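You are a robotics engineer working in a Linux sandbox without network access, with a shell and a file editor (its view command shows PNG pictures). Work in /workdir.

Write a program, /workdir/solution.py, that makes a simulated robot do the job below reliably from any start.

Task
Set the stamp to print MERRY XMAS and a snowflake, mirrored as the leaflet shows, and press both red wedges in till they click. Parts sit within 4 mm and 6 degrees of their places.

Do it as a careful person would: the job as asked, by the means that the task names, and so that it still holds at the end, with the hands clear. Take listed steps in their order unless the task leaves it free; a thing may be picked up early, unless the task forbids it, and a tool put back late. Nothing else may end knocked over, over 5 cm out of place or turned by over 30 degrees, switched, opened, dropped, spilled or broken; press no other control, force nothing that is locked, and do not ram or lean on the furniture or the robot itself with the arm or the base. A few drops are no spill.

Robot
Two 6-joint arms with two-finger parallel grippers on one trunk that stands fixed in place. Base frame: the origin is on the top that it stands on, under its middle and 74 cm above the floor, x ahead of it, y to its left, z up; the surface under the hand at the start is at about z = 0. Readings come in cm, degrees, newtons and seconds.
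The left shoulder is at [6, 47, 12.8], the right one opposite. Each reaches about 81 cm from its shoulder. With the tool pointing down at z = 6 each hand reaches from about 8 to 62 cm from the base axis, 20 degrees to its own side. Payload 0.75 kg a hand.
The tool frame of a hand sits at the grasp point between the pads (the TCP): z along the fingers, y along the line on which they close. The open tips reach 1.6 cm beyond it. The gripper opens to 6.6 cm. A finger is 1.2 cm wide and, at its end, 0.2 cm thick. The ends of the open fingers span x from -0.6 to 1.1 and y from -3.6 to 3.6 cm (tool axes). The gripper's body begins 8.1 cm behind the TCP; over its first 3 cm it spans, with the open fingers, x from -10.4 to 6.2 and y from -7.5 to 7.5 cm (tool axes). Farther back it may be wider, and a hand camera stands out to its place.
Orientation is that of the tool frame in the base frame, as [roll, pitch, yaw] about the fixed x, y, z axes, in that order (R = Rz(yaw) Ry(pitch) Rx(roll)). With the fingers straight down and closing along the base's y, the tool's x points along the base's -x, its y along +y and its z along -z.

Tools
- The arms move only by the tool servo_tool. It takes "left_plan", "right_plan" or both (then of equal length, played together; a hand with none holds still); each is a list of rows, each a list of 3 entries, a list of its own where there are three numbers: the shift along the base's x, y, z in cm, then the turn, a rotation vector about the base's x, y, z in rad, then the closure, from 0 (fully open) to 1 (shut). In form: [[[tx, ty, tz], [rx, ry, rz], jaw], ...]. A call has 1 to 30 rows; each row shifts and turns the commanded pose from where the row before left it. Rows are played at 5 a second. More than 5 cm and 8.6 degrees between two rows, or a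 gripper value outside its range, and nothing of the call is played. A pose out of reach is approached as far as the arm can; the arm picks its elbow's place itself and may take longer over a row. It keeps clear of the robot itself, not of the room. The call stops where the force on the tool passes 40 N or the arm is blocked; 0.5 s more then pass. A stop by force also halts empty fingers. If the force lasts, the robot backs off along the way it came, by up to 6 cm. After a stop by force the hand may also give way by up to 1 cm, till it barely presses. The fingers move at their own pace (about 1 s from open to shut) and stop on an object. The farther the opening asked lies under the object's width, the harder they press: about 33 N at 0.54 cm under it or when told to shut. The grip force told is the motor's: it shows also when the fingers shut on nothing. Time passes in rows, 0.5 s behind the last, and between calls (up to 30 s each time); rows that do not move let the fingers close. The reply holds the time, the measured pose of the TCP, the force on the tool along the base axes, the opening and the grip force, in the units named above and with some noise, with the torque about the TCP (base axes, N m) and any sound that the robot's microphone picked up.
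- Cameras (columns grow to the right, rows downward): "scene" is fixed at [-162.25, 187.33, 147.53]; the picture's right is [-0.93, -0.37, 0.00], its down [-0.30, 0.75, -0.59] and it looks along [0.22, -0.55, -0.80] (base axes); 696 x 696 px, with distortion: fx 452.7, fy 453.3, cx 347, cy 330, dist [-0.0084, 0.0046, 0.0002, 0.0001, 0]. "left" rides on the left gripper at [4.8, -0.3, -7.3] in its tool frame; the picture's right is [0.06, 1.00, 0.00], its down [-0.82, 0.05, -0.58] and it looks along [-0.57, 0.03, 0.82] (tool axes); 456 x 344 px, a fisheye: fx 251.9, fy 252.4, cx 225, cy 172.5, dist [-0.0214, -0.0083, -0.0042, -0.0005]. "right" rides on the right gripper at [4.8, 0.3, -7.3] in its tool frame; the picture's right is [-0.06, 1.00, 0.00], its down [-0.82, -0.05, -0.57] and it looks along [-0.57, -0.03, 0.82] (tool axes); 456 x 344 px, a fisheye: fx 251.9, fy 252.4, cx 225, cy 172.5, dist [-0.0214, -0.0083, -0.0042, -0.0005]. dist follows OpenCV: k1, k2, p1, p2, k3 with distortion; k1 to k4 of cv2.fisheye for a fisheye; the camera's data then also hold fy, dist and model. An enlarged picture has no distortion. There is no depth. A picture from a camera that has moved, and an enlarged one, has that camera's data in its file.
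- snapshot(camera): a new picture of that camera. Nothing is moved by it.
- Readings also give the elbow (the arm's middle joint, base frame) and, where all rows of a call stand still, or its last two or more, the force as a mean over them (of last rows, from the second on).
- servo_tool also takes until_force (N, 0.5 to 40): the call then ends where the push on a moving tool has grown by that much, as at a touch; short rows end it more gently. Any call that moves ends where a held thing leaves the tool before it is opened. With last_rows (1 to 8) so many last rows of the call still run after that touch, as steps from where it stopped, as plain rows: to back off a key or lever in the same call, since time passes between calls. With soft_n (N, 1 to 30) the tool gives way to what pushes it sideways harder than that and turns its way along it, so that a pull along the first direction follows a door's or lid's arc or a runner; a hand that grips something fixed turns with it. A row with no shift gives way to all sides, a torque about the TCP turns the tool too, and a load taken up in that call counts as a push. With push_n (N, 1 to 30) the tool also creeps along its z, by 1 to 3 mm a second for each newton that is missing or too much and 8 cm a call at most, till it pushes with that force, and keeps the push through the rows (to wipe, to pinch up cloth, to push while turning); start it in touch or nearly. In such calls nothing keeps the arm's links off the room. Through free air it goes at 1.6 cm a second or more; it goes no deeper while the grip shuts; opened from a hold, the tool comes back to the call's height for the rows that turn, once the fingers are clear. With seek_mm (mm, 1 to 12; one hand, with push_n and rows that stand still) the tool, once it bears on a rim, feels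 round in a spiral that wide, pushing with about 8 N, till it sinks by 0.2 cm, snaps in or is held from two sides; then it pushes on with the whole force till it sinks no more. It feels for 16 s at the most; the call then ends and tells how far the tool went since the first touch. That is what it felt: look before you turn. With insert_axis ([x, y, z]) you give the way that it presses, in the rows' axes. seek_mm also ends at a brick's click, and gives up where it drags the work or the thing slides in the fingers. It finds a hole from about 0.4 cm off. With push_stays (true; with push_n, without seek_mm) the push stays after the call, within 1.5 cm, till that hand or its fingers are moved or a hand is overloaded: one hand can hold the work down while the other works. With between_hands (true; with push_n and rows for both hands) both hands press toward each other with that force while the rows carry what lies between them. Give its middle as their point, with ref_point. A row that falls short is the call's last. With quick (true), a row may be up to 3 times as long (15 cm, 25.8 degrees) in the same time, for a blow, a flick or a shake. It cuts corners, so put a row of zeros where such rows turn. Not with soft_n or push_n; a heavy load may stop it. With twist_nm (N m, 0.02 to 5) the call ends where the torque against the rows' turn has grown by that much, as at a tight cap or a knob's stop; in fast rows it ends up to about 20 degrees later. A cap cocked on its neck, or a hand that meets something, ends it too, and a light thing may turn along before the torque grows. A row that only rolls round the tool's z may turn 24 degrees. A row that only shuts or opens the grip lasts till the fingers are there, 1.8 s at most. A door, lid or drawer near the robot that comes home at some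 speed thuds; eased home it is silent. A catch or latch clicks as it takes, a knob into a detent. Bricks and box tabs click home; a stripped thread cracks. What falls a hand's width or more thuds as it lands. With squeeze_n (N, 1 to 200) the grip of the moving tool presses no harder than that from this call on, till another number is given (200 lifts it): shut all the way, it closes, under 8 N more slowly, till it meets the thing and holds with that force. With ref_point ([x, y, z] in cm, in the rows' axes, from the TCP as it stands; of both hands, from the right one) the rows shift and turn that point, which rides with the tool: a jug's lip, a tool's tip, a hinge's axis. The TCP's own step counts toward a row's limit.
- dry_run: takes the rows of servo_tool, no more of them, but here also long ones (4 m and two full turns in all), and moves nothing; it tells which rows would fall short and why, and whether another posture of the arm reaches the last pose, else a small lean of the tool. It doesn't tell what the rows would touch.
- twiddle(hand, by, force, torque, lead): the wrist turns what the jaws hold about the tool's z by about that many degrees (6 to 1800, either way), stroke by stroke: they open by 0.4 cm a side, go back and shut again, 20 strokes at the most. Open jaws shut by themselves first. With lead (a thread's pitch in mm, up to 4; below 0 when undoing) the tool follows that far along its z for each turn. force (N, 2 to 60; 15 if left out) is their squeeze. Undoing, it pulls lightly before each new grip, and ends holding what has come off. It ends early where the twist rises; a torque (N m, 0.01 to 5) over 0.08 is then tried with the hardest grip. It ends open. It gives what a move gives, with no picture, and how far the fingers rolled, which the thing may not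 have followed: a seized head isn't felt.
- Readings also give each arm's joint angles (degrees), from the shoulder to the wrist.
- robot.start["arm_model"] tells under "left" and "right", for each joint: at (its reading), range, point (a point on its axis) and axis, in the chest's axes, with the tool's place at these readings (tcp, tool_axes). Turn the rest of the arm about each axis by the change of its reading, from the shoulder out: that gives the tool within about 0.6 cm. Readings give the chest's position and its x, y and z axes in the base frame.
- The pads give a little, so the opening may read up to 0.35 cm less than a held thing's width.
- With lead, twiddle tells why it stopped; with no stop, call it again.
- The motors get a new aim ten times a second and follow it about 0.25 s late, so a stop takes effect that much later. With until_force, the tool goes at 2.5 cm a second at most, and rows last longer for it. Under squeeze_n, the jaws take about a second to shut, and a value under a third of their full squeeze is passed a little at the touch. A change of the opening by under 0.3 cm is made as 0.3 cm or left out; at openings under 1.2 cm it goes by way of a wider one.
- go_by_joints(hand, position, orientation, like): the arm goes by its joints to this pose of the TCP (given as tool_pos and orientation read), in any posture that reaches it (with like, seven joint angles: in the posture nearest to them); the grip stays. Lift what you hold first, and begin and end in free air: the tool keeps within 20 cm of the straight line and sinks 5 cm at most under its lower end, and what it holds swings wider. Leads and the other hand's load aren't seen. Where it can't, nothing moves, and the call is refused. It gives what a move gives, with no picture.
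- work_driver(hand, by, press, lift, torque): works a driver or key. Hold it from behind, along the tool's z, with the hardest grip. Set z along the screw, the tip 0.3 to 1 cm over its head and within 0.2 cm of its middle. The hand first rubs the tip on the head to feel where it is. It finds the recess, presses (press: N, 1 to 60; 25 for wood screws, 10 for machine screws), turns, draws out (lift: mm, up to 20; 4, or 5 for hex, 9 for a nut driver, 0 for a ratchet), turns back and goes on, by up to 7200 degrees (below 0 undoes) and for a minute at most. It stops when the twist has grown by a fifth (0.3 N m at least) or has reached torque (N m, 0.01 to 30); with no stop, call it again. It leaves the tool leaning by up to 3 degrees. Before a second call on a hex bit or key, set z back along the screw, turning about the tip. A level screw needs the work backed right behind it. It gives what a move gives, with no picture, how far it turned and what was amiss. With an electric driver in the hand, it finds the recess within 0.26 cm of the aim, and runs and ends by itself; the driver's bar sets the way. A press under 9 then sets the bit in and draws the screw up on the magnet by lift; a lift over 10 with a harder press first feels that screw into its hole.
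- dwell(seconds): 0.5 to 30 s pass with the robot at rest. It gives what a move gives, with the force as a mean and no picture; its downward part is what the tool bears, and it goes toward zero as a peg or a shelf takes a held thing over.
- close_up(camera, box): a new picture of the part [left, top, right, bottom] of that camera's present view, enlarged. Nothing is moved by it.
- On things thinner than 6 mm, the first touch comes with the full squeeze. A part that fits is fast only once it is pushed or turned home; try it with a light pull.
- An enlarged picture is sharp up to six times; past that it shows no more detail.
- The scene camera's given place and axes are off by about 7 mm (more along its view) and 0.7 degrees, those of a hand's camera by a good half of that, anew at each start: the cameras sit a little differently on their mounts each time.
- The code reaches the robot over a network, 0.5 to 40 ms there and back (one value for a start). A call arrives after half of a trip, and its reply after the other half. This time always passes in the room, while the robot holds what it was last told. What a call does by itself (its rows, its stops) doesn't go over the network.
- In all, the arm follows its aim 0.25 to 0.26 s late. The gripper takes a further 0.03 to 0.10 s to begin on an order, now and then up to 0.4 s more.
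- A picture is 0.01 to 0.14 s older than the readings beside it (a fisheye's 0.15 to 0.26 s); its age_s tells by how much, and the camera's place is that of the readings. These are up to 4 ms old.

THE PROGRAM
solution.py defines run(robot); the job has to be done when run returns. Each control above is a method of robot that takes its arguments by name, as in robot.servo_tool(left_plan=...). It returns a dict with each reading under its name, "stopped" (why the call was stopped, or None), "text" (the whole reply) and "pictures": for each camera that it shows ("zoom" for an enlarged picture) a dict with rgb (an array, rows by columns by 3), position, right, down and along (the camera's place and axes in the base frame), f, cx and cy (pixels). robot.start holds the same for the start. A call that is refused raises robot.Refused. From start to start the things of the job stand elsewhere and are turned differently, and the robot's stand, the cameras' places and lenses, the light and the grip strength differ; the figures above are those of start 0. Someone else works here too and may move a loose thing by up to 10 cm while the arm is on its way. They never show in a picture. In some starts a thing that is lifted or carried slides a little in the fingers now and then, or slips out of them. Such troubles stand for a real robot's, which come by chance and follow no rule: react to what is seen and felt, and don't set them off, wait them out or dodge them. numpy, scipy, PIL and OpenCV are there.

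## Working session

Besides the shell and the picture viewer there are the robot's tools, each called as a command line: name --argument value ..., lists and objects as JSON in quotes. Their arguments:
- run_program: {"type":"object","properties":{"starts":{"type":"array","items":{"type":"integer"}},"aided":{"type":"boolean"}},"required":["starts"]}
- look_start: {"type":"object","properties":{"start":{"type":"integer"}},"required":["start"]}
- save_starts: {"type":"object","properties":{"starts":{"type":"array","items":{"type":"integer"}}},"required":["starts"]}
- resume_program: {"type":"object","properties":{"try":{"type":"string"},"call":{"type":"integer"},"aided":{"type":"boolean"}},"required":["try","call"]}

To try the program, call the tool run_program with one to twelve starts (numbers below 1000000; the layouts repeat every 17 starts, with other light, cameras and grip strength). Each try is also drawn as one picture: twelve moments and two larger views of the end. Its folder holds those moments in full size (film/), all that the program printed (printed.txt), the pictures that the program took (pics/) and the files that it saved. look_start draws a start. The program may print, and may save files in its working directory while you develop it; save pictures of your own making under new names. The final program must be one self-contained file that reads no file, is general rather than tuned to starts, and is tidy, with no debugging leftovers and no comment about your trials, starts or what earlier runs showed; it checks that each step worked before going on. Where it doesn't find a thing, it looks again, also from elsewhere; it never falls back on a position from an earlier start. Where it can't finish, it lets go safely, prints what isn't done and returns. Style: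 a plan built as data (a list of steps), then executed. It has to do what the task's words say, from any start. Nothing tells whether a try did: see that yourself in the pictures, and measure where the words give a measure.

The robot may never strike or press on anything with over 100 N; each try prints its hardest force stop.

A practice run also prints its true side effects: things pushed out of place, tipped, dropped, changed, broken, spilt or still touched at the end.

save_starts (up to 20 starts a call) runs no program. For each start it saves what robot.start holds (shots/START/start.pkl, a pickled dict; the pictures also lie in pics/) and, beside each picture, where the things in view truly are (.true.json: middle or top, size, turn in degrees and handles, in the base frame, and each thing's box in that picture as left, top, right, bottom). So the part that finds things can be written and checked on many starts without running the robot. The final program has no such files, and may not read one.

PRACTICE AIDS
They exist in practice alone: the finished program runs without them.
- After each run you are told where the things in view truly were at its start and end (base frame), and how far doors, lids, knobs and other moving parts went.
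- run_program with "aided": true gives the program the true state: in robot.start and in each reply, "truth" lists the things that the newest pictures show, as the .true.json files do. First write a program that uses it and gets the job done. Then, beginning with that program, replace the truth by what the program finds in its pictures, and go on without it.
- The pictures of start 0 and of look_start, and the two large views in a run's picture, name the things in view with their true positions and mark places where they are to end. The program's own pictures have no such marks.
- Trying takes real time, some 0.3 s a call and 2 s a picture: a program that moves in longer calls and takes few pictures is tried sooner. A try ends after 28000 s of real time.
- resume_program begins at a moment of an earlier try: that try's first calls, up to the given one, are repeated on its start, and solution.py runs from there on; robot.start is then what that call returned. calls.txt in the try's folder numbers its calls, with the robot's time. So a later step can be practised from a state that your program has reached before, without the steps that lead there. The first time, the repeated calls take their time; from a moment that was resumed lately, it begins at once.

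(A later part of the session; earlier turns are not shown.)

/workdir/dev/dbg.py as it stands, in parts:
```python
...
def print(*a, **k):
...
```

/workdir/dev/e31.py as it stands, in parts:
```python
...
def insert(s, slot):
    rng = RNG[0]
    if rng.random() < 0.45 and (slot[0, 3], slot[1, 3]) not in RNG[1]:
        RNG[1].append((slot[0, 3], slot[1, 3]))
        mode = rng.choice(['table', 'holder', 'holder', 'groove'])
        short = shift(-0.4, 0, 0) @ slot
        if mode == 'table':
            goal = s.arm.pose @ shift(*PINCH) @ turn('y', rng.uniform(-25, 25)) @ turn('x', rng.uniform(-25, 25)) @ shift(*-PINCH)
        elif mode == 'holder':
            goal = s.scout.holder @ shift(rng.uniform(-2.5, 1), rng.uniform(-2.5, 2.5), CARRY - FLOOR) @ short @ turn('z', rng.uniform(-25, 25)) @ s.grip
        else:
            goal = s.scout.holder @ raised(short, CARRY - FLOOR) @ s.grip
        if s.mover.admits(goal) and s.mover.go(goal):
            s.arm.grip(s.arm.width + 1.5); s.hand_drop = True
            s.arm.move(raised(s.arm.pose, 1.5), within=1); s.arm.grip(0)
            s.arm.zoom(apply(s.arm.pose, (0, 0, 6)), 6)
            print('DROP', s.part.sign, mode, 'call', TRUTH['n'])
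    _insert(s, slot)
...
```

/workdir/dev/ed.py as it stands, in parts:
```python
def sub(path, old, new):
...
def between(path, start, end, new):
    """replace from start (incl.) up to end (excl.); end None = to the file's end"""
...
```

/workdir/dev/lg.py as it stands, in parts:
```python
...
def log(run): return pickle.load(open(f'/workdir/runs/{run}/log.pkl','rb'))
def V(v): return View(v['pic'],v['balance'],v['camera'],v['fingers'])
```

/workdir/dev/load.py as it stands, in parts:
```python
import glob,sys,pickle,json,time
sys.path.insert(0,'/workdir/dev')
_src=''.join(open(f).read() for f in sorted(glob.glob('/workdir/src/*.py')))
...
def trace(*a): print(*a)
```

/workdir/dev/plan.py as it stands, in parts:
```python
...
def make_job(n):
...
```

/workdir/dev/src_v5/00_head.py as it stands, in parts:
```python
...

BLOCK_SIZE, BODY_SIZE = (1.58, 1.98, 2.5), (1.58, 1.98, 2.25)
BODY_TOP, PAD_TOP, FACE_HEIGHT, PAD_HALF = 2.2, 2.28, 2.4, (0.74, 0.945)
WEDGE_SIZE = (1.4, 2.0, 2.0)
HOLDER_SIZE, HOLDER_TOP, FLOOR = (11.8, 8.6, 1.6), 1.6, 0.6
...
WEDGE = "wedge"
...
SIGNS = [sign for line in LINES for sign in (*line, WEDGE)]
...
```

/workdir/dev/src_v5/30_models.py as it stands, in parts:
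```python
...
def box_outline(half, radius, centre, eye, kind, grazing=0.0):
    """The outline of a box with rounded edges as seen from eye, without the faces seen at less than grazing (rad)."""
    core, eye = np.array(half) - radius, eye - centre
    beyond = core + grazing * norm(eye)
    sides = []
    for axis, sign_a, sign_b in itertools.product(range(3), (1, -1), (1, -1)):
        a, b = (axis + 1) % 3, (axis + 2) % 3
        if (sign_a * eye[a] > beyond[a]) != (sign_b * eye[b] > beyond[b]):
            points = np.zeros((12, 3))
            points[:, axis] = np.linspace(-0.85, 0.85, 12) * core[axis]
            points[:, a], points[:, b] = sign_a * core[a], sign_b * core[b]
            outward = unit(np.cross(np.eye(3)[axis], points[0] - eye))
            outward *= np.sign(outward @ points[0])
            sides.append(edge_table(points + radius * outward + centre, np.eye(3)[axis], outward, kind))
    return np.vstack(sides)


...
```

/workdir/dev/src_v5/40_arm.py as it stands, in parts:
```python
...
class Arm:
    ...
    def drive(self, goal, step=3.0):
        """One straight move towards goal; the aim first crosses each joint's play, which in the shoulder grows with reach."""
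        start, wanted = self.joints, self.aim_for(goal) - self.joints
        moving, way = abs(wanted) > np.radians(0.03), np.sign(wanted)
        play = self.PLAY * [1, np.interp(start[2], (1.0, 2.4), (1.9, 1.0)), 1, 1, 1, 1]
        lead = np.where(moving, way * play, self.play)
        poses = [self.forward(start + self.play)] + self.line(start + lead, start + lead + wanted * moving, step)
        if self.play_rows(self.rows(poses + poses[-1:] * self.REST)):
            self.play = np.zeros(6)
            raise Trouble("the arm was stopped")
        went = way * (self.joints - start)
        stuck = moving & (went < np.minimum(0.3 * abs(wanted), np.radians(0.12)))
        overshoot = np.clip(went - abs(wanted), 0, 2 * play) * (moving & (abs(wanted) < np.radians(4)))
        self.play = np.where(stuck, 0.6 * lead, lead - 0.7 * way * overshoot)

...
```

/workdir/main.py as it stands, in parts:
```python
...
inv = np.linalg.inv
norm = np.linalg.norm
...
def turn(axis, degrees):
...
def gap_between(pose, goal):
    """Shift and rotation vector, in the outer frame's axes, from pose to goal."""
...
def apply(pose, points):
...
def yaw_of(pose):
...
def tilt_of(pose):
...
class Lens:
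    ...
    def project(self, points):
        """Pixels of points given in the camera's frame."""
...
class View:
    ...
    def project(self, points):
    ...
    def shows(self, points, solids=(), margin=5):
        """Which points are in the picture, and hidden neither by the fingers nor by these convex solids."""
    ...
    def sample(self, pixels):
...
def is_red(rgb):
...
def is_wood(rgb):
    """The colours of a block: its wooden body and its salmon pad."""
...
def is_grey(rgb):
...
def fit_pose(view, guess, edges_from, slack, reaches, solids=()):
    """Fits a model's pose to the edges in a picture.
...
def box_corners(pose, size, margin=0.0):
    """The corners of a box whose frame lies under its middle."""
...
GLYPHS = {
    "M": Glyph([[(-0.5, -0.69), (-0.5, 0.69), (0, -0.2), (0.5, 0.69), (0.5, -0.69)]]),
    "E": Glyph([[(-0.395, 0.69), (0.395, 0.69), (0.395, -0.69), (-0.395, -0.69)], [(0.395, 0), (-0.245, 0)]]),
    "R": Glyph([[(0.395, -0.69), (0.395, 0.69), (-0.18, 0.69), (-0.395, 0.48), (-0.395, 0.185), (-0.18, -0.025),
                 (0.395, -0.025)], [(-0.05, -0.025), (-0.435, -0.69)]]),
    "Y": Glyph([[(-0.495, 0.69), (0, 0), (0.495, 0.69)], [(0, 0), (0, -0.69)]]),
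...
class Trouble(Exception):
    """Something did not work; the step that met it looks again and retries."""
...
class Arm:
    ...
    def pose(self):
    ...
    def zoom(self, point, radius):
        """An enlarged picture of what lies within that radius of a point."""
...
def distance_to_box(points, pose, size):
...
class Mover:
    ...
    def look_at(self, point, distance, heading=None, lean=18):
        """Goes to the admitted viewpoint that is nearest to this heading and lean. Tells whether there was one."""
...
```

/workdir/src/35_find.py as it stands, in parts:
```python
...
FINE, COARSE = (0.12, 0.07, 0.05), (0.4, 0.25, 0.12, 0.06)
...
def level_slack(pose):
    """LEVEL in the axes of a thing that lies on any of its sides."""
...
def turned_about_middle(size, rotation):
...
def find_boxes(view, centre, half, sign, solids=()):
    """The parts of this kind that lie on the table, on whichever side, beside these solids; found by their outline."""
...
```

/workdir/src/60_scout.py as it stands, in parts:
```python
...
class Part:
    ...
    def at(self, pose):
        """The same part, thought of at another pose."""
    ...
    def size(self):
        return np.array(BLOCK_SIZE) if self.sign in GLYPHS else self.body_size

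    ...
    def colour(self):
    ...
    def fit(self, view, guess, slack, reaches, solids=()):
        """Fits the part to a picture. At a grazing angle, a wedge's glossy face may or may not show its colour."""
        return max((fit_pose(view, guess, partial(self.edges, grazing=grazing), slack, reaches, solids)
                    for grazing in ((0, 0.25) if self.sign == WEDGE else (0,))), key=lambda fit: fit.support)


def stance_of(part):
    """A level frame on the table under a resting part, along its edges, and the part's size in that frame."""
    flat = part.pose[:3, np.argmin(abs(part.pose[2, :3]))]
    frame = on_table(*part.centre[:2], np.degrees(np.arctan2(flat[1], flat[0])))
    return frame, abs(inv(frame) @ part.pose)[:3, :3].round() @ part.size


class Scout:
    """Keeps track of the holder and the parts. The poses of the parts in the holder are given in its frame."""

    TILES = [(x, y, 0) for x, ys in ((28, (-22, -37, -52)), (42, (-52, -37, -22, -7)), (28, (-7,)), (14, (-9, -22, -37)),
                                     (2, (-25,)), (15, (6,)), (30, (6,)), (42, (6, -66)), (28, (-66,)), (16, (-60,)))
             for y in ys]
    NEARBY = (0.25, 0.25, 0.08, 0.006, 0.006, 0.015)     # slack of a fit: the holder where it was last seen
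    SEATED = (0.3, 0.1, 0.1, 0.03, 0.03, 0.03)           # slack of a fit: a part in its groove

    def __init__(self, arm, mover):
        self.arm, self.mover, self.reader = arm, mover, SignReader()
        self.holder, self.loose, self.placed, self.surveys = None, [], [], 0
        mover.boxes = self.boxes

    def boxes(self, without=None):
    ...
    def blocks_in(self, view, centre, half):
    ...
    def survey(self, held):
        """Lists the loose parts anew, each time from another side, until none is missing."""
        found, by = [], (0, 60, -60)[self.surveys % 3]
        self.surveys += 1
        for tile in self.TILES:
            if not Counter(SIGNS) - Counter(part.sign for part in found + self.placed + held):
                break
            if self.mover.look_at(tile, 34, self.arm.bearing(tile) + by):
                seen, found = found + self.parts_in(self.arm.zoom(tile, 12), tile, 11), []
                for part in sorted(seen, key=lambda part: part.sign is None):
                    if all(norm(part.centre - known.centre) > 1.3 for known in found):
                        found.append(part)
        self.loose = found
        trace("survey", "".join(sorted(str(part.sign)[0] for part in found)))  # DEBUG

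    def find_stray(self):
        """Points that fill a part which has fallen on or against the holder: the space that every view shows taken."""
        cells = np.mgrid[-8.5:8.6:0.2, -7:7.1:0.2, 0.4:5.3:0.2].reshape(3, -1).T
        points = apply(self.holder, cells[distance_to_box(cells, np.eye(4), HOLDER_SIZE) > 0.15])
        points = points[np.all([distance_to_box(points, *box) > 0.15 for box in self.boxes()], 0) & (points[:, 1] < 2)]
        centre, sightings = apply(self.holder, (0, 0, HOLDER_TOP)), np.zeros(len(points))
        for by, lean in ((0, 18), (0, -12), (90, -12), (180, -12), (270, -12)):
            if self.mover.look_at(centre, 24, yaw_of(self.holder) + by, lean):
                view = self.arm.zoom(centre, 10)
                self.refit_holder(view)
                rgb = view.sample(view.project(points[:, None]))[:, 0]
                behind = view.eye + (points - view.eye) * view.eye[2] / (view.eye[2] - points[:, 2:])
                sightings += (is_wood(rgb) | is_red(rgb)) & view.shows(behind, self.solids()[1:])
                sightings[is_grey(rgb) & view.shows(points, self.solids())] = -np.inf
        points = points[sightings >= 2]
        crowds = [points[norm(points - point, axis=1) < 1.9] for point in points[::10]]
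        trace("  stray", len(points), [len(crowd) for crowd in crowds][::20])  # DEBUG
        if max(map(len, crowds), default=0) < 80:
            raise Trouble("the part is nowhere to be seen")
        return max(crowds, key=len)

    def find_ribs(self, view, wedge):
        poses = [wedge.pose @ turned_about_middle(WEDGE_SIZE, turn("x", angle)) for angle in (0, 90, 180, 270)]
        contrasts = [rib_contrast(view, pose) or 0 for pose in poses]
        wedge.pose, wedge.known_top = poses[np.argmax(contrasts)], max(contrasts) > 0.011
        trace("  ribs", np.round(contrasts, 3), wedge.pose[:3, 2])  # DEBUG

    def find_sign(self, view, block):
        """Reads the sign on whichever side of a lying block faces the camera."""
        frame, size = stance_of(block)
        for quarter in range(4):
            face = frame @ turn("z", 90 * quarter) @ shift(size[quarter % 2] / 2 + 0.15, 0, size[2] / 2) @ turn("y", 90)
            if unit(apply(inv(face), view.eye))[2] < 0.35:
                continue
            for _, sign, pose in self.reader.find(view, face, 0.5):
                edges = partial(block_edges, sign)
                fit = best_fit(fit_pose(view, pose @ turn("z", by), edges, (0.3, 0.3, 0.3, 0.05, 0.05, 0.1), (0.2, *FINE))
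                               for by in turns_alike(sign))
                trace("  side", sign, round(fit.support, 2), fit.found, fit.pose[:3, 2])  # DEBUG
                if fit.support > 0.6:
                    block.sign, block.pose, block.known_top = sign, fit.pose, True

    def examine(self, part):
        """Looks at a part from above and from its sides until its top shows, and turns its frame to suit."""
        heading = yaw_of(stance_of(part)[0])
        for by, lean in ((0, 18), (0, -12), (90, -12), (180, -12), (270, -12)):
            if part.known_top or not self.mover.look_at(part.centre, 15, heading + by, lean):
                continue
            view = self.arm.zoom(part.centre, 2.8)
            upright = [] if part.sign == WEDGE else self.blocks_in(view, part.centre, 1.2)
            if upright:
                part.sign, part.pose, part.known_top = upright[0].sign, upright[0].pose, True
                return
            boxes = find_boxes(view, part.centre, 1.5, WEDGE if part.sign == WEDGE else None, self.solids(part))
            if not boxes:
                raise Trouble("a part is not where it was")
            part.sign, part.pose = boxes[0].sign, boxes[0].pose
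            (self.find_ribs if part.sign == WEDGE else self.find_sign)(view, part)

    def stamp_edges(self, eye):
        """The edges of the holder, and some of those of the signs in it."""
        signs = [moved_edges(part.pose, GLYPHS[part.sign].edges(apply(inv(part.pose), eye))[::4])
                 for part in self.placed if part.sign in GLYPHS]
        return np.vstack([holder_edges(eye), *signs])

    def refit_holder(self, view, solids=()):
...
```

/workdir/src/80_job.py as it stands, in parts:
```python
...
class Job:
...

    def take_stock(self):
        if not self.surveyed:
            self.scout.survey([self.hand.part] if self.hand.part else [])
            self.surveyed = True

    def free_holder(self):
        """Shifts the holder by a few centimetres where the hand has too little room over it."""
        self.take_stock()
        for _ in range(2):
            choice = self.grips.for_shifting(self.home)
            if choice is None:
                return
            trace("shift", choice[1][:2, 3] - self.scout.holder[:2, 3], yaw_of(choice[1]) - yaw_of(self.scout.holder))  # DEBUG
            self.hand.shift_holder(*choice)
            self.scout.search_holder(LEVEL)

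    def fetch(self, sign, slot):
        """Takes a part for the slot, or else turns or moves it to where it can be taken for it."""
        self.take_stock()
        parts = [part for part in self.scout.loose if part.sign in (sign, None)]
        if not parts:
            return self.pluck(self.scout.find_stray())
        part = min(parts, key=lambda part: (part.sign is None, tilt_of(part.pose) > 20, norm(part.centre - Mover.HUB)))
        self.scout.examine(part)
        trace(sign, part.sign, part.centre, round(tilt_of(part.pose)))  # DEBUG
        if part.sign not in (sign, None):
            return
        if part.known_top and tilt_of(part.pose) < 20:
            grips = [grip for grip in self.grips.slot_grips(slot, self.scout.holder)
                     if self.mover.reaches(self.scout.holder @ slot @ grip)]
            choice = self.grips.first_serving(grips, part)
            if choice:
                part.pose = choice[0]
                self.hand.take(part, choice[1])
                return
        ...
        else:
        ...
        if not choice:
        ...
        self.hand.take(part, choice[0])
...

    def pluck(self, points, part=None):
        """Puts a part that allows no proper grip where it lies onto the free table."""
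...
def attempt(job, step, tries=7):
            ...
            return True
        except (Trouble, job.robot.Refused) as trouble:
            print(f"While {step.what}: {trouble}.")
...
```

```bash
cd /workdir; cat > /tmp/e.py <<'E'
import sys; sys.path.insert(0,'/workdir/dev')
from ed import *
sub('00_head.py','(1.58, 1.98, 2.25)','(1.58, 1.98, 2.3)')
sub('60_scout.py','return np.array(BLOCK_SIZE) if self.sign in GLYPHS else self.body_size','return np.array(WEDGE_SIZE if self.sign == WEDGE else BLOCK_SIZE)')
between('60_scout.py','        """Fits the part to a picture.','def stance_of','''        """Fits the part to a picture. A plain face seen at a flat angle may or may not show its colour."""
        angles = (0,) if self.sign in GLYPHS else (0, 0.25) if self.sign == WEDGE else (0, 0.7)
        return max((fit_pose(view, guess, partial(self.edges, grazing=grazing), slack, reaches, solids)
                    for grazing in angles), key=lambda fit: fit.support * (1 - 0.1 * (fit.found < 50)))


''')
sub('60_scout.py',' * (1 - 0.1 * (fit.found < 50))','')
between('60_scout.py','    def find_sign(self, view, block):','    def examine(','''    def find_ink(self, view, block):
        poses = [block.pose @ turned_about_middle(BODY_SIZE, turn("x", angle)) for angle in (0, 180)]
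        shares = [ink_share(view, pose) for pose in poses]
        block.pose, block.known_top = poses[np.argmax(shares)], max(shares) > 0.3 + min(shares)
        trace("  ink", np.round(shares, 2), block.pose[:3, 2])  # DEBUG

''')
between('60_scout.py','        for by, lean in ((0, 18), (0, -12), (90, -12), (180, -12), (270, -12)):\n            if part.known_top','    def stamp_edges','''        for by, lean in self.ALL_ROUND:
            if part.known_top or not self.mover.look_at(part.centre, 15, heading + by, lean):
                continue
            view = self.arm.zoom(part.centre, 2.8)
            upright = [] if part.sign == WEDGE else self.blocks_in(view, part.centre, 1.2)
            if upright:
                part.sign, part.pose, part.known_top = upright[0].sign, upright[0].pose, True
                return
            if part.sign == WEDGE or lean > 0:
                boxes = find_boxes(view, part.centre, 1.5, WEDGE if part.sign == WEDGE else None, self.solids(part))
                if not boxes:
                    raise Trouble("a part is not where it was")
                part.sign, part.pose = boxes[0].sign, boxes[0].pose
            if part.sign == WEDGE:
                self.find_ribs(view, part)
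            elif abs(part.pose[2, 2]) < 0.5:
                self.find_ink(view, part)

''')
sub('60_scout.py','''    NEARBY = (''','''    ALL_ROUND = [(0, 18), (0, -12), (90, -12), (180, -12), (270, -12)]     # heading and lean: from above, from the sides
    NEARBY = (''')
open('/workdir/src/35_find.py','a').write('''def ink_share(view, pose):
    """How much of what shows of the sign's place on a block at this pose is black."""
    x, y = np.meshgrid(np.linspace(-0.45, 0.45, 10), np.linspace(-0.7, 0.7, 15))
    points = apply(pose, np.stack([x, y, 0 * x + BLOCK_SIZE[2] - 0.07], -1))
    shown = view.shows(points, [box_corners(pose, BODY_SIZE, 0.03)])
    return (view.sample(view.project(points)).max(-1) < 38)[shown].sum() / max(shown.sum(), 50)


''')
between('60_scout.py','    def find_stray(self):','    def find_ribs(','''    def find_stray(self):
        """Points that fill a part which has fallen on or against the holder, or None: the space that all views show taken."""
        points = apply(self.holder, np.mgrid[-8.5:8.6:0.25, -7:7.1:0.25, 0.4:5.3:0.25].reshape(3, -1, 20).transpose(1, 2, 0))
        possible = np.all([distance_to_box(points, *box) > 0.12 for box in self.boxes()], 0) & (points[..., 1] < 2)
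        centre, sightings = apply(self.holder, (0, 0, HOLDER_TOP)), 0
        for by, lean in self.ALL_ROUND:
            if self.mover.look_at(centre, 24, yaw_of(self.holder) + by, lean):
                view = self.arm.zoom(centre, 10)
                self.refit_holder(view)
                rgb, solids = view.sample(view.project(points)), self.solids()
                behind = view.eye + (points - view.eye) * view.eye[2] / (view.eye[2] - points[..., 2:])
                sightings += (is_wood(rgb) | is_red(rgb)) & view.shows(behind, solids[1:])
                possible &= ~(is_grey(rgb) & view.shows(points, solids))
        points = points[possible & (sightings >= 2)]
        crowd = max((points[norm(points - point, axis=1) < 1.9] for point in points), key=len, default=points)
        trace("  stray", len(points), len(crowd), len(crowd) and apply(inv(self.holder), crowd).min(0), len(crowd) and apply(inv(self.holder), crowd).max(0))  # DEBUG
        return crowd if len(crowd) > 40 else None

''')
sub('60_scout.py','''until none is missing."""''','''until none is missing. Tells whether all are there."""''')
sub('60_scout.py','''for part in found)))  # DEBUG
''','''for part in found)))  # DEBUG
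        return len(found + self.placed + held) >= len(SIGNS)
''')
between('80_job.py','    def take_stock(self):','    def free_holder','''    def take_stock(self):
        """Lists the loose parts where they may have changed. One that has fallen on the holder is lifted off it."""
        for _ in range(3):
            if not self.surveyed:
                held = [self.hand.part] if self.hand.part else []
                stray = None if self.scout.survey(held) or held else self.scout.find_stray()
                self.surveyed = True
                if stray is not None:
                    self.pluck(stray)

''')
sub('80_job.py','''            return self.pluck(self.scout.find_stray())
''','''            raise Trouble("the part is nowhere to be seen")
''')
E
python3 /tmp/e.py; tail -c 600 src/35_find.py; dev/build.sh dev/e31.py;  cat > /tmp/a.py <<'E'
import sys; sys.path.insert(0,'/workdir/dev')
from plan import *
import load
j=make_job(10)
for run,lo,hi in (('025_start61',383,499),('025_start61',563,568),('025_start60',1522,1546)):
  for v in log(run)['views']:
    if lo<=v['n']<=hi and 'examine' in v['who']:
        w=V(v); n=v['n']; near=[p for p in v['state']['loose'] if p[0] is None]
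        c=min((apply(p[1],(0,0,1.1)) for p in near),key=lambda c:norm(w.project(c[None])[0]-w.lens.size/2))
        if n in (386,481,565,1524,1534): part=find_boxes(w,c,1.5,None)[0]; print(n,part.centre,tilt_of(part.pose).round())
        p=part.at(part.pose); f=p.fit(w,p.pose,level_slack(p.pose),(0.25,*FINE)); print(' view',n,round(f.support,2),gap_between(p.pose,f.pose)[:3],end=''); j.scout.find_ink(w,p)
E
python3 /tmp/a.py
```

```text
etrend(thirds, axis=1) / thirds[..., 0].mean()
    alike = min(np.mean(a * b) for a, b in itertools.combinations(thirds, 2))
    return np.sqrt(max(alike, 0))


def ink_share(view, pose):
    """How much of what shows of the sign's place on a block at this pose is black."""
    x, y = np.meshgrid(np.linspace(-0.45, 0.45, 10), np.linspace(-0.7, 0.7, 15))
    points = apply(pose, np.stack([x, y, 0 * x + BLOCK_SIZE[2] - 0.07], -1))
    shown = view.shows(points, [box_corners(pose, BODY_SIZE, 0.03)])
    return (view.sample(view.project(points)).max(-1) < 38)[shown].sum() / max(shown.sum(), 50)


1752 main.py
386 [ 39.94 -19.21   0.82] 90.0
 view 386 1.0 [ 0. -0.  0.]  ink [0. 1.] [ 0.97 -0.26  0.  ]
 view 389 1.0 [ 0.02  0.01 -0.  ]  ink [0.   0.77] [ 0.97 -0.26  0.  ]
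 view 393 1.0 [-0.01  0.01 -0.08]  ink [0. 1.] [ 0.97 -0.26  0.  ]
 view 396 0.83 [-0.    0.02  0.04]  ink [0. 0.] [-0.97  0.26 -0.  ]
 view 399 1.0 [ 0.02  0.02 -0.05]  ink [0.   0.97] [ 0.97 -0.26  0.  ]
481 [ 39.89 -19.03   0.85] 90.0
 view 481 1.0 [-0.  0.  0.]  ink [0. 1.] [ 0.96 -0.27 -0.  ]
 view 484 1.0 [-0.04 -0.   -0.1 ]  ink [0. 1.] [ 0.96 -0.27 -0.  ]
 view 487 0.83 [-0.05  0.02  0.01]  ink [0. 0.] [-0.96  0.27  0.  ]
 view 490 1.0 [-0.02 -0.01 -0.07]  ink [0.   0.94] [ 0.96 -0.27 -0.  ]
 view 493 1.0 [-0.03  0.01 -0.04]  ink [0.   0.87] [ 0.96 -0.27 -0.  ]
565 [ 39.87 -19.06   0.8 ] 90.0
 view 565 1.0 [ 0. -0.  0.]  ink [0. 1.] [ 0.96 -0.26  0.  ]
 view 568 1.0 [ 0.05  0.05 -0.01]  ink [0.   0.81] [ 0.96 -0.26  0.  ]
1524 [ 25.14 -21.5    0.97] 90.0
 view 1524 1.0 [-0.  0. -0.]  ink [1. 0.] [ 0.15 -0.99 -0.  ]
 view 1527 0.88 [ 0.01  0.   -0.01]  ink [1. 0.] [ 0.15 -0.99 -0.  ]
 view 1530 1.0 [-0.    0.05 -0.06]  ink [1. 0.] [ 0.15 -0.99 -0.  ]
1534 [ 32.16 -52.62   0.91] 90.0
 view 1534 1.0 [-0.    0.    0.01]  ink [0. 1.] [ 0.41 -0.91 -0.  ]
 view 1537 1.0 [ 0.01  0.03 -0.01]  ink [0. 1.] [ 0.41 -0.91 -0.  ]
 view 1540 0.83 [-0.    0.01  0.04]  ink [0. 0.] [-0.41  0.91  0.  ]
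 view 1543 1.0 [ 0.01  0.   -0.03]  ink [0.   0.99] [ 0.41 -0.91 -0.  ]
 view 1546 1.0 [-0.01  0.02 -0.01]  ink [0.   0.98] [ 0.41 -0.91 -0.  ]
```

run_program --starts '[60,61,62,64]' --aided true

```text
start 60: the program ran to its end; ended at 2926 s after 2383 calls; force stops 0; side effects: none; picture: runs/026_start60/film.png
truly, at the start (base frame, cm): type holder middle [34.0, -23.7, 0.8], turned 179.0 degrees; letter m block middle [42.9, -56.6, 1.3], turned -122.0 degrees; letter e block middle [42.9, -48.2, 1.3], turned 37.0 degrees; letter r block middle [20.1, -35.3, 1.3], turned -111.0 degrees; letter r block middle [35.7, -46.9, 1.3], turned -117.0 degrees; letter y block middle [45.5, -28.2, 1.3], turned 163.0 degrees; letter x block middle [27.7, -7.5, 1.3], turned -156.0 degrees; letter m block middle [30.2, -40.3, 1.3], turned 99.0 degrees; letter a block middle [43.7, -23.2, 1.3], turned -92.0 degrees; letter s block middle [24.1, -30.3, 1.3], turned -95.0 degrees; snowflake block middle [23.7, -21.5, 1.3], turned -97.0 degrees; red wedge middle [18.5, -47.6, 0.7], turned -152.0 degrees; red wedge middle [24.5, -37.5, 0.7], turned 11.0 degrees; gold joy topper middle [25.5, 4.0, 2.5], turned -90.0 degrees; gold jewel middle [33.0, 8.0, 2.5], turned -90.0 degrees; burgundy trimmings board middle [34.0, 4.0, 1.1], turned -90.0 degrees
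truly, at the end (base frame, cm): type holder middle [34.0, -23.7, 0.8], turned 179.0 degrees; letter m block middle [30.0, -25.8, 1.9], turned 179.0 degrees; letter e block middle [31.6, -25.9, 1.9], turned 179.0 degrees; letter r block middle [33.1, -25.9, 1.9], turned 179.0 degrees; letter r block middle [34.7, -26.0, 1.9], turned 179.0 degrees; letter y block middle [36.3, -25.9, 1.9], turned 179.0 degrees; letter x block middle [30.1, -21.5, 1.9], turned -1.0 degrees; letter m block middle [31.7, -21.5, 1.9], turned 179.0 degrees; letter a block middle [33.2, -21.5, 1.9], turned 179.0 degrees; letter s block middle [34.8, -21.6, 1.9], turned -1.0 degrees; snowflake block middle [36.4, -21.6, 1.9], turned 179.0 degrees; red wedge middle [38.1, -21.6, 1.7], turned -2.0 degrees; red wedge middle [38.0, -26.0, 1.7], turned 179.0 degrees; rainbow trimmings board middle [34.0, 41.0, 1.1], turned -90.0 degrees; thick rainbow tag middle [40.5, 44.3, 2.3], turned -90.0 degrees; stamp leaflet middle [61.4, -28.0, 13.3], turned -90.0 degrees
DROP M holder call 89
While setting M in row 1: a part has slipped out.
   at call 91
While setting M in row 1: the arm was stopped.
   at call 266
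DROP E holder call 436
While setting E in row 1: a part has slipped out.
   at call 438
DROP Y groove call 844
While setting Y in row 1: a part has slipped out.
   at call 846
DROP A holder call 1242
While setting A in row 2: a part has slipped out.
   at call 1244
DROP * holder call 1477
While setting * in row 2: a part has slipped out.
   at call 1479
While setting * in row 2: the fingers missed a part.
   at call 1565
DROP wedge table call 1908
While setting the wedge in row 1: a part has slipped out.
   at call 1911
DROP wedge holder call 2203
While setting the wedge in row 2: a part has slipped out.
   at call 2205
The stamp is set and locked.
time 2926.4 calls 2383 pics 609 cpu 129

start 61: the program crashed; ended at 980 s after 826 calls; force stops 0; side effects: type is still touched; picture: runs/026_start61/film.png
truly, at the start (base frame, cm): type holder middle [30.8, -24.3, 0.8], turned -85.0 degrees; letter m block middle [38.7, -13.6, 1.3], turned 164.0 degrees; letter e block middle [43.0, -13.3, 1.3], turned -95.0 degrees; letter r block middle [31.1, -34.1, 1.3], turned 4.0 degrees; letter y block middle [17.8, -15.7, 1.3], turned -107.0 degrees; letter x block middle [21.3, -23.5, 1.3], turned -166.0 degrees; letter m block middle [37.8, -38.9, 1.3], turned 81.0 degrees; letter a block middle [20.9, -30.2, 1.3], turned -68.0 degrees; letter s block middle [32.2, -9.2, 1.3], turned -122.0 degrees; snowflake block middle [16.2, -35.8, 1.3], turned 5.0 degrees; red wedge middle [42.4, -31.4, 0.7], turned -110.0 degrees; red wedge middle [28.2, -13.7, 0.7], turned 144.0 degrees; thick rainbow tag middle [40.5, 49.3, 2.3], turned -90.0 degrees; rainbow trimmings board middle [34.0, 46.0, 1.1], turned -90.0 degrees; sample card middle [43.5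, 27.5, 0.5], turned -90.0 degrees; joy tag leaflet middle [62.6, 27.5, 13.3], turned -90.0 degrees
truly, at the end (base frame, cm): type holder middle [30.8, -24.3, 0.8], turned -86.0 degrees; letter m block middle [33.3, -28.1, 1.9], turned -86.0 degrees; letter e block middle [33.2, -26.5, 1.9], turned -86.0 degrees; letter x block middle [28.9, -28.4, 1.9], turned 94.0 degrees; letter m block middle [34.6, -38.5, 4.9], turned 125.0 degrees; letter a block middle [20.9, -30.2, 1.3], turned -68.0 degrees; snowflake block middle [16.2, -35.8, 1.3], turned 5.0 degrees; thick rainbow tag middle [40.5, 49.3, 2.3], turned -90.0 degrees; rainbow trimmings board middle [34.0, 46.0, 1.1], turned -90.0 degrees; stamp leaflet middle [61.9, -22.3, 13.3], turned -90.0 degrees; sample card middle [43.5, 27.5, 0.5], turned -90.0 degrees; joy tag leaflet middle [62.6, 27.5, 13.3], turned -90.0 degrees; gold jewel middle [38.5, 13.0, 2.5], turned -90.0 degrees; gold jewel middle [44.0, 13.0, 2.5], turned -90.0 degrees; gold jewel middle [33.0, 13.0, 2.5], turned -90.0 degrees; thick burgundy tag middle [40.5, 5.7, 2.3], turned -90.0 degrees
y", line 1832, in dev_run
    job_run(robot)
    ~~~~~~~^^^^^^^
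  File "solution.py", line 1748, in run
    while left and attempt(job, left[0]):
                   ~~~~~~~^^^^^^^^^^^^^^
  File "solution.py", line 1738, in attempt
    step.action(job, *step.arguments)
    ~~~~~~~~~~~^^^^^^^^^^^^^^^^^^^^^^
  File "solution.py", line 1669, in set_part
    self.fetch(sign, slot)
    ~~~~~~~~~~^^^^^^^^^^^^
  File "solution.py", line 1646, in fetch
    self.hand.take(part, choice[0])
    ~~~~~~~~~~~~~~^^^^^^^^^^^^^^^^^
  File "solution.py", line 1401, in take
    self.look_at_part()
    ~~~~~~~~~~~~~~~~~^^
  File "solution.py", line 1435, in look_at_part
    return self.find_held(self.view_held(PINCH, 3))
           ~~~~~~~~~~~~~~^^^^^^^^^^^^^^^^^^^^^^^^^^
  File "solution.py", line 1416, in find_held
    slid = first_good((part.fit(view, guess, self.IN_HAND, (0.25, *FINE), solids) for guess in slides), 0.75)
  File "solution.py", line 281, in first_good
    for fit in fits:
               ^^^^
  File "solution.py", line 1416, in <genexpr>
    slid = first_good((part.fit(view, guess, self.IN_HAND, (0.25, *FINE), solids) for guess in slides), 0.75)
                       ~~~~~~~~^^^^^^^^^^^^^^^^^^^^^^^^^^^^^^^^^^^^^^^^^^^^^^^^^^
  File "solution.py", line 1012, in fit
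    return max((fit_pose(view, guess, partial(self.edges, grazing=grazing), slack, reaches, solids)
                for grazing in angles), key=lambda fit: fit.support)
  File "solution.py", line 1012, in <genexpr>
    return max((fit_pose(view, guess, partial(self.edges, grazing=grazing), slack, reaches, solids)
                ~~~~~~~~^^^^^^^^^^^^^^^^^^^^^^^^^^^^^^^^^^^^^^^^^^^^^^^^^^^^^^^^^^^^^^^^^^^^^^^^^^^
  File "solution.py", line 249, in fit_pose
    edges = edges_from(apply(inv(pose), view.eye))
  File "solution.py", line 1007, in edges
    return plain_box_edges(self.body_size, self.colour, eye, grazing)
  File "solution.py", line 407, in plain_box_edges
    return box_outline(half, 0.13 if kind == RED else 0.06, np.array([0, 0, half[2]]), eye, kind, grazing)
  File "solution.py", line 316, in box_outline
    return np.vstack(sides)
           ~~~~~~~~~^^^^^^^
    return _nx.concatenate(arrs, 0, dtype=dtype, casting=casting)
           ~~~~~~~~~~~~~~~^^^^^^^^^^^^^^^^^^^^^^^^^^^^^^^^^^^^^^^
ValueError: need at least one array to concatenate

start 62: the program crashed; ended at 447 s after 373 calls; force stops 0; side effects: type is still touched; picture: runs/026_start62/film.png
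truly, at the start (base frame, cm): type holder middle [30.6, -16.5, 0.8], turned 84.0 degrees; letter m block middle [33.0, -2.1, 1.3], turned 133.0 degrees; letter e block middle [41.1, -15.0, 1.3], turned -127.0 degrees; letter r block middle [24.3, -31.7, 1.3], turned 140.0 degrees; letter r block middle [34.4, -30.7, 1.3], turned -43.0 degrees; letter y block middle [16.7, -18.1, 1.3], turned -172.0 degrees; letter x block middle [16.6, -7.2, 1.3], turned -19.0 degrees; letter m block middle [39.7, -34.2, 1.3], turned 136.0 degrees; letter a block middle [38.4, -1.6, 1.3], turned 64.0 degrees; letter s block middle [28.3, -2.7, 1.3], turned 69.0 degrees; snowflake block middle [23.9, -26.6, 1.3], turned 133.0 degrees; red wedge middle [28.1, -45.7, 0.7], turned 114.0 degrees; red wedge middle [42.4, -20.6, 0.7], turned 35.0 degrees; thick rainbow tag middle [40.5, 49.3, 2.3], turned -90.0 degrees; rainbow trimmings board middle [34.0, 46.0, 1.1], turned -90.0 degrees; sample card middle [43.5, 27.5, 0.5], turned -90.0 degrees
truly, at the end (base frame, cm): type holder middle [30.6, -16.5, 0.8], turned 84.0 degrees; letter m block middle [33.0, -2.1, 1.3], turned 133.0 degrees; letter e block middle [28.7, -13.8, 1.9], turned 84.0 degrees; letter r block middle [17.5, -12.4, 5.1], turned 76.0 degrees; letter y block middle [16.7, -18.1, 1.3], turned -172.0 degrees; letter x block middle [16.6, -7.2, 1.3], turned -19.0 degrees; letter m block middle [28.8, -12.3, 1.9], turned 84.0 degrees; letter a block middle [38.4, -1.6, 1.3], turned 64.0 degrees; letter s block middle [28.3, -2.7, 1.3], turned 69.0 degrees; snowflake block middle [23.9, -26.6, 1.3], turned 133.0 degrees; red wedge middle [28.1, -45.7, 0.7], turned 114.0 degrees; red wedge middle [42.4, -20.6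, 0.7], turned 35.0 degrees; thick rainbow tag middle [40.5, 49.3, 2.3], turned -90.0 degrees; rainbow trimmings board middle [34.0, 46.0, 1.1], turned -90.0 degrees; gold joy topper middle [25.5, 9.0, 2.5], turned -90.0 degrees; burgundy trimmings board middle [34.0, 9.0, 1.1], turned -90.0 degrees
y", line 1832, in dev_run
    job_run(robot)
    ~~~~~~~^^^^^^^
  File "solution.py", line 1748, in run
    while left and attempt(job, left[0]):
                   ~~~~~~~^^^^^^^^^^^^^^
  File "solution.py", line 1738, in attempt
    step.action(job, *step.arguments)
    ~~~~~~~~~~~^^^^^^^^^^^^^^^^^^^^^^
  File "solution.py", line 1669, in set_part
    self.fetch(sign, slot)
    ~~~~~~~~~~^^^^^^^^^^^^
  File "solution.py", line 1646, in fetch
    self.hand.take(part, choice[0])
    ~~~~~~~~~~~~~~^^^^^^^^^^^^^^^^^
  File "solution.py", line 1401, in take
    self.look_at_part()
    ~~~~~~~~~~~~~~~~~^^
  File "solution.py", line 1435, in look_at_part
    return self.find_held(self.view_held(PINCH, 3))
           ~~~~~~~~~~~~~~^^^^^^^^^^^^^^^^^^^^^^^^^^
  File "solution.py", line 1416, in find_held
    slid = first_good((part.fit(view, guess, self.IN_HAND, (0.25, *FINE), solids) for guess in slides), 0.75)
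  File "solution.py", line 281, in first_good
    for fit in fits:
               ^^^^
  File "solution.py", line 1416, in <genexpr>
    slid = first_good((part.fit(view, guess, self.IN_HAND, (0.25, *FINE), solids) for guess in slides), 0.75)
                       ~~~~~~~~^^^^^^^^^^^^^^^^^^^^^^^^^^^^^^^^^^^^^^^^^^^^^^^^^^
  File "solution.py", line 1012, in fit
    return max((fit_pose(view, guess, partial(self.edges, grazing=grazing), slack, reaches, solids)
                for grazing in angles), key=lambda fit: fit.support)
  File "solution.py", line 1012, in <genexpr>
    return max((fit_pose(view, guess, partial(self.edges, grazing=grazing), slack, reaches, solids)
                ~~~~~~~~^^^^^^^^^^^^^^^^^^^^^^^^^^^^^^^^^^^^^^^^^^^^^^^^^^^^^^^^^^^^^^^^^^^^^^^^^^^
  File "solution.py", line 249, in fit_pose
    edges = edges_from(apply(inv(pose), view.eye))
  File "solution.py", line 1007, in edges
    return plain_box_edges(self.body_size, self.colour, eye, grazing)
  File "solution.py", line 407, in plain_box_edges
    return box_outline(half, 0.13 if kind == RED else 0.06, np.array([0, 0, half[2]]), eye, kind, grazing)
  File "solution.py", line 316, in box_outline
    return np.vstack(sides)
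           ~~~~~~~~~^^^^^^^
    return _nx.concatenate(arrs, 0, dtype=dtype, casting=casting)
           ~~~~~~~~~~~~~~~^^^^^^^^^^^^^^^^^^^^^^^^^^^^^^^^^^^^^^^
ValueError: need at least one array to concatenate

start 64: the program ran to its end; ended at 2934 s after 2327 calls; force stops 0; side effects: none; picture: runs/026_start64/film.png
truly, at the start (base frame, cm): type holder middle [32.5, -33.6, 0.8], turned 60.0 degrees; letter m block middle [21.0, -20.1, 1.3], turned 111.0 degrees; letter e block middle [43.9, -10.2, 1.3], turned 146.0 degrees; letter r block middle [26.9, -11.5, 1.3], turned 96.0 degrees; letter r block middle [31.8, -45.2, 1.3], turned -164.0 degrees; letter y block middle [34.6, -11.0, 1.3], turned 30.0 degrees; letter x block middle [28.7, -19.0, 1.3], turned -59.0 degrees; letter m block middle [46.6, -21.4, 1.3], turned -85.0 degrees; letter a block middle [37.8, -15.2, 1.3], turned -69.0 degrees; letter s block middle [8.3, -6.4, 1.3], turned 158.0 degrees; snowflake block middle [38.9, -9.2, 1.3], turned -52.0 degrees; red wedge middle [43.8, -15.9, 0.7], turned -179.0 degrees; red wedge middle [21.0, -38.0, 0.7], turned -82.0 degrees; thick rainbow tag middle [40.5, 49.3, 2.3], turned -90.0 degrees; rainbow trimmings board middle [34.0, 46.0, 1.1], turned -90.0 degrees; sample card middle [43.5, 27.5, 0.5], turned -90.0 degrees
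truly, at the end (base frame, cm): type holder middle [32.4, -33.6, 0.8], turned 60.0 degrees; letter m block middle [32.6, -29.1, 1.9], turned 60.0 degrees; letter e block middle [31.8, -30.4, 1.9], turned 60.0 degrees; letter r block middle [31.0, -31.8, 1.9], turned 59.0 degrees; letter r block middle [30.2, -33.1, 1.9], turned 59.0 degrees; letter y block middle [29.3, -34.5, 1.9], turned 59.0 degrees; letter x block middle [36.3, -31.3, 1.9], turned 60.0 degrees; letter m block middle [35.5, -32.6, 1.9], turned 60.0 degrees; letter a block middle [34.8, -34.0, 1.9], turned 60.0 degrees; letter s block middle [34.0, -35.4, 1.9], turned 60.0 degrees; snowflake block middle [33.2, -36.7, 1.9], turned -120.0 degrees; red wedge middle [32.3, -38.2, 1.7], turned 60.0 degrees; red wedge middle [28.5, -36.0, 1.7], turned -120.0 degrees; thick rainbow tag middle [40.5, 49.3, 2.3], turned -90.0 degrees; rainbow trimmings board middle [34.0, 46.0, 1.1], turned -90.0 degrees; stamp leaflet middle [61.4, -23.0, 13.3], turned -90.0 degrees
DROP E groove call 132
While setting E in row 1: a part has slipped out.
   at call 134
While setting R in row 1: the arm was stopped.
   at call 388
DROP R holder call 471
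While setting R in row 1: a part has slipped out.
   at call 473
DROP X table call 857
While setting X in row 2: a part has slipped out.
   at call 859
DROP M holder call 1027
While setting M in row 2: a part has slipped out.
   at call 1029
DROP S holder call 1343
While setting S in row 2: a part has slipped out.
   at call 1345
While setting S in row 2: the fingers missed a part.
   at call 1428
DROP * holder call 1697
While setting * in row 2: a part has slipped out.
   at call 1699
DROP wedge table call 2192
While setting the wedge in row 2: a part has slipped out.
   at call 2195
The stamp is set and locked.
time 2933.5 calls 2327 pics 613 cpu 148
```

```bash
cd /workdir; cat > /tmp/e.py <<'E'
import sys; sys.path.insert(0,'/workdir/dev')
from ed import *
sub('30_models.py','beyond = core + grazing * norm(eye)','beyond = core + grazing * (abs(eye) - core).max()')
sub('30_models.py','without the faces seen at less than grazing (rad)."""','without the faces seen at a slope under grazing."""')
sub('60_scout.py','(0, 0.25) if self.sign == WEDGE else (0, 0.7)','(0, 0.28) if self.sign == WEDGE else (0, 0.8)')
E
python3 /tmp/e.py; F='firm\| h \| at \[\|held\|caught\|touch\| loc \| press'; for s in 60 64; do sed -n '/DROP/,$p' runs/026_start$s/trace.txt | grep -v "$F" | grep -v "grip\|seated" | cut -c1-110 > /tmp/t$s; done; head -64 /tmp/t60; grep -h "stray\|pluck" /tmp/t60 /tmp/t64 | cut -c1-100; python3 dev/show.py 026_start60 258 267 | cut -c1-200;  python3 dev/show.py 026_start64 383 389 | cut -c1-200
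```

```text
DROP M holder call 89
While setting M in row 1: a part has slipped out.
   at call 91
155 survey *AEMRRSXYww
172   stray 499 442 [3.04 0.81 1.88] [4.8  3.56 4.13]
179   pluck 1.45
249 survey *AEMNRRSXYww
249 M M [ 43.09 -55.3    1.25] 0
While setting M in row 1: the arm was stopped.
   at call 266
327 survey *AENNRRSXYww
331   ink [0. 1.] [-0.49 -0.87 -0.  ]
331 M None [ 30.85 -32.74   1.01] 90
332   move to [ 36.19 -34.11   0.14] 10
348   slid? 1.0 45
372 M M [ 36.19 -34.04   1.25] 0
416 E E [ 42.87 -46.79   1.25] 0
DROP E holder call 436
While setting E in row 1: a part has slipped out.
   at call 438
502 survey *ANRRSXYww
519   stray 426 373 [-0.99  1.03  1.87] [1.52 3.28 3.37]
527   pluck 1.88
603 survey *ANNRRSXYww
606   ink [1. 0.] [ 0.1  -0.99 -0.  ]
606 E None [ 29.56 -35.61   0.99] 90
606   move to [ 38.87 -38.76   0.99] 90
641   ink [1. 0.] [ 1.   -0.01  0.  ]
641 E None [ 35.99 -34.32   0.84] 90
641   move to [ 34.92 -33.37   0.84] 90
678   ink [0. 1.] [ 0.86 -0.52  0.  ]
678 E None [ 35.82 -34.04   0.85] 90
678   move to [ 35.89 -34.19   0.1 ] 10
713 E E [ 35.94 -34.11   1.25] 0
747 R R [ 19.64 -34.53   1.25] 0
783 R R [ 35.62 -45.77   1.25] 0
822 Y Y [ 44.86 -26.74   1.25] 0
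DROP Y groove call 844
While setting Y in row 1: a part has slipped out.
   at call 846
907 survey *ANSXww
924   stray 537 514 [-4.48  0.72  1.88] [-1.98  3.47  4.39]
931   pluck 1.45
1011 survey *ANNSXww
1014   ink [0.99 0.  ] [-0.02 -1.    0.  ]
1014 Y None [ 35.72 -35.09   1.01] 90
1014   move to [ 36.19 -34.11   0.14] 10
1033   slid? 0.92 34
1056 Y Y [ 36.39 -33.95   1.25] 0
1089 X X [26.47 -6.46  1.25] 0
1142   ink [1. 0.] [ 0.1 -1.   0. ]
1142 M None [ 38.79 -40.     1.06] 90
1142   move to [ 38.98 -39.78   0.14] 10
1179 M M [ 38.86 -39.89   1.25] 0
1217 A A [ 42.96 -21.71   1.25] 0
DROP A holder call 1242
While setting A in row 2: a part has slipped out.
   at call 1244
1303 survey *NSww
1307   ink [0. 1.] [-0.78  0.62  0.  ]
1307 A None [ 40.34 -17.87   1.01] 90
1307   move to [ 31.24 -13.18   1.01] 90
1344   ink [0. 1.] [-0.99  0.14 -0.  ]
1344 A None [ 30.01 -12.99   0.97] 90
172   stray 499 442 [3.04 0.81 1.88] [4.8  3.56 4.13]
179   pluck 1.45
519   stray 426 373 [-0.99  1.03  1.87] [1.52 3.28 3.37]
527   pluck 1.88
924   stray 537 514 [-4.48  0.72  1.88] [-1.98  3.47  4.39]
931   pluck 1.45
1557   stray 799 712 [-4.52 -4.52  1.83] [-1.51 -1.77  4.6 ]
1565   pluck 0.0
1647   stray 482 400 [-4.48 -3.52  1.87] [-1.73 -1.26  3.64]
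1656   pluck 2.41
2122   pluck 2.61
214   stray 488 435 [0.98 0.94 1.89] [2.73 3.69 4.14]
221   pluck 1.46
553   stray 487 429 [-0.77  0.97  1.89] [0.98 3.72 4.14]
561   pluck 1.46
1109   stray 472 404 [-0.04 -3.5   1.93] [ 2.46 -1.25  3.69]
1118   pluck 1.49
1422   stray 618 545 [-4.54 -3.55  1.89] [-1.04 -0.79  4.4 ]
1428   pluck 0.0
1509   stray 547 460 [-2.03 -3.53  1.87] [-0.28 -0.53  4.13]
1517   pluck 1.46
1776   stray 527 475 [-4.52 -3.52  1.88] [-2.27 -0.76  4.14]
1786   pluck 1.46
== 026_start60
258 5 [42.69, -56.79, 3.19] [179.1, 4.3, 67.4] [-12.6, 14.6, 0.0, 110.5, -5.4, 54.9, 103.0] w 3.1 None [0.25, -0.52, 1.24] 
259 5 [42.67, -56.79, 3.02] [179.1, 4.4, 67.4] [-12.6, 14.8, 0.0, 110.6, -5.4, 54.7, 103.0] w 3.1 None [0.0, -0.31, 1.19] 
260 close_up
261 3 [42.68, -56.85, 2.97] [179.0, 4.5, 67.6] [-12.6, 14.8, 0.0, 110.6, -5.6, 54.5, 103.0] w 1.88 None [0.79, -0.61, 3.02] 
262 6 [42.73, -56.94, 7.13] [179.1, 4.8, 67.4] [-12.6, 10.9, 0.0, 107.2, -5.5, 62.0, 102.5] w 1.88 None [0.21, -0.18, -2.23] 
263 close_up
264 dry_run every row is in reach
265 30 [33.83, -34.75, 7.51] [178.8, -4.4, -74.4] [26.5, -1.1, 0.0, 122.1, -4.7, 61.0, -76.7] w 1.88 None None 
266 14 [31.77, -30.6, 7.5] [176.5, -3.9, -31.5] [35.7, -1.0, 0.0, 122.2, -5.7, 60.7, -109.9] w 0.0 stopped in row 6 (right hand): the held thing left the tool; the commanded pose is now the measured o
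267 3 [31.79, -30.59, 7.5] [176.6, -3.9, -31.4] [35.7, -1.0, 0.0, 122.2, -5.7, 60.6, -109.9] w 1.09 None [0.47, 0.28, -0.03] 
== 026_start64
383 close_up
384 3 [32.47, -44.95, 3.0] [-176.7, 1.8, -159.9] [6.5, -4.6, 0.0, 137.1, -3.9, 45.1, -10.9] w 1.9 None [1.88, 0.84, 2.52] 
385 6 [32.59, -45.11, 7.14] [-176.4, 1.6, -160.4] [6.5, -10.0, 0.0, 132.9, -3.9, 54.8, -10.9] w 1.9 None [-0.31, 0.41, -2.64] 
386 close_up
387 dry_run every row is in reach
388 27 [32.3, -41.57, 7.11] [-177.5, 4.1, 162.7] [14.9, -9.5, 0.0, 132.6, -5.2, 54.9, 35.2] w 0.0 stopped in row 8 (right hand): the held thing left the tool; the commanded pose is now the measured on
389 3 [32.32, -41.61, 7.12] [-177.4, 4.3, 162.6] [14.9, -9.5, 0.0, 132.6, -5.5, 54.9, 35.4] w 1.1 None [0.56, -0.52, 0.46] 
```

```bash
cd /workdir; cat > /tmp/e.py <<'E'
import sys; sys.path.insert(0,'/workdir/dev')
from ed import *
sub('40_arm.py','''raise Trouble("the arm was stopped")''','''raise Trouble(self.reply["stopped"].split(";")[0])''')
sub('80_job.py','except (Trouble, job.robot.Refused) as trouble:','except (Trouble, job.robot.Refused, ValueError) as trouble:')
E
python3 /tmp/e.py; sed -i 's/rng.random() < 0.45/rng.random() < 0.3 + 0.4 * (s.part.sign == WEDGE)/' dev/e31.py; dev/build.sh dev/e31.py; cp -r src dev/src_v6
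```

```text
1752 main.py
```

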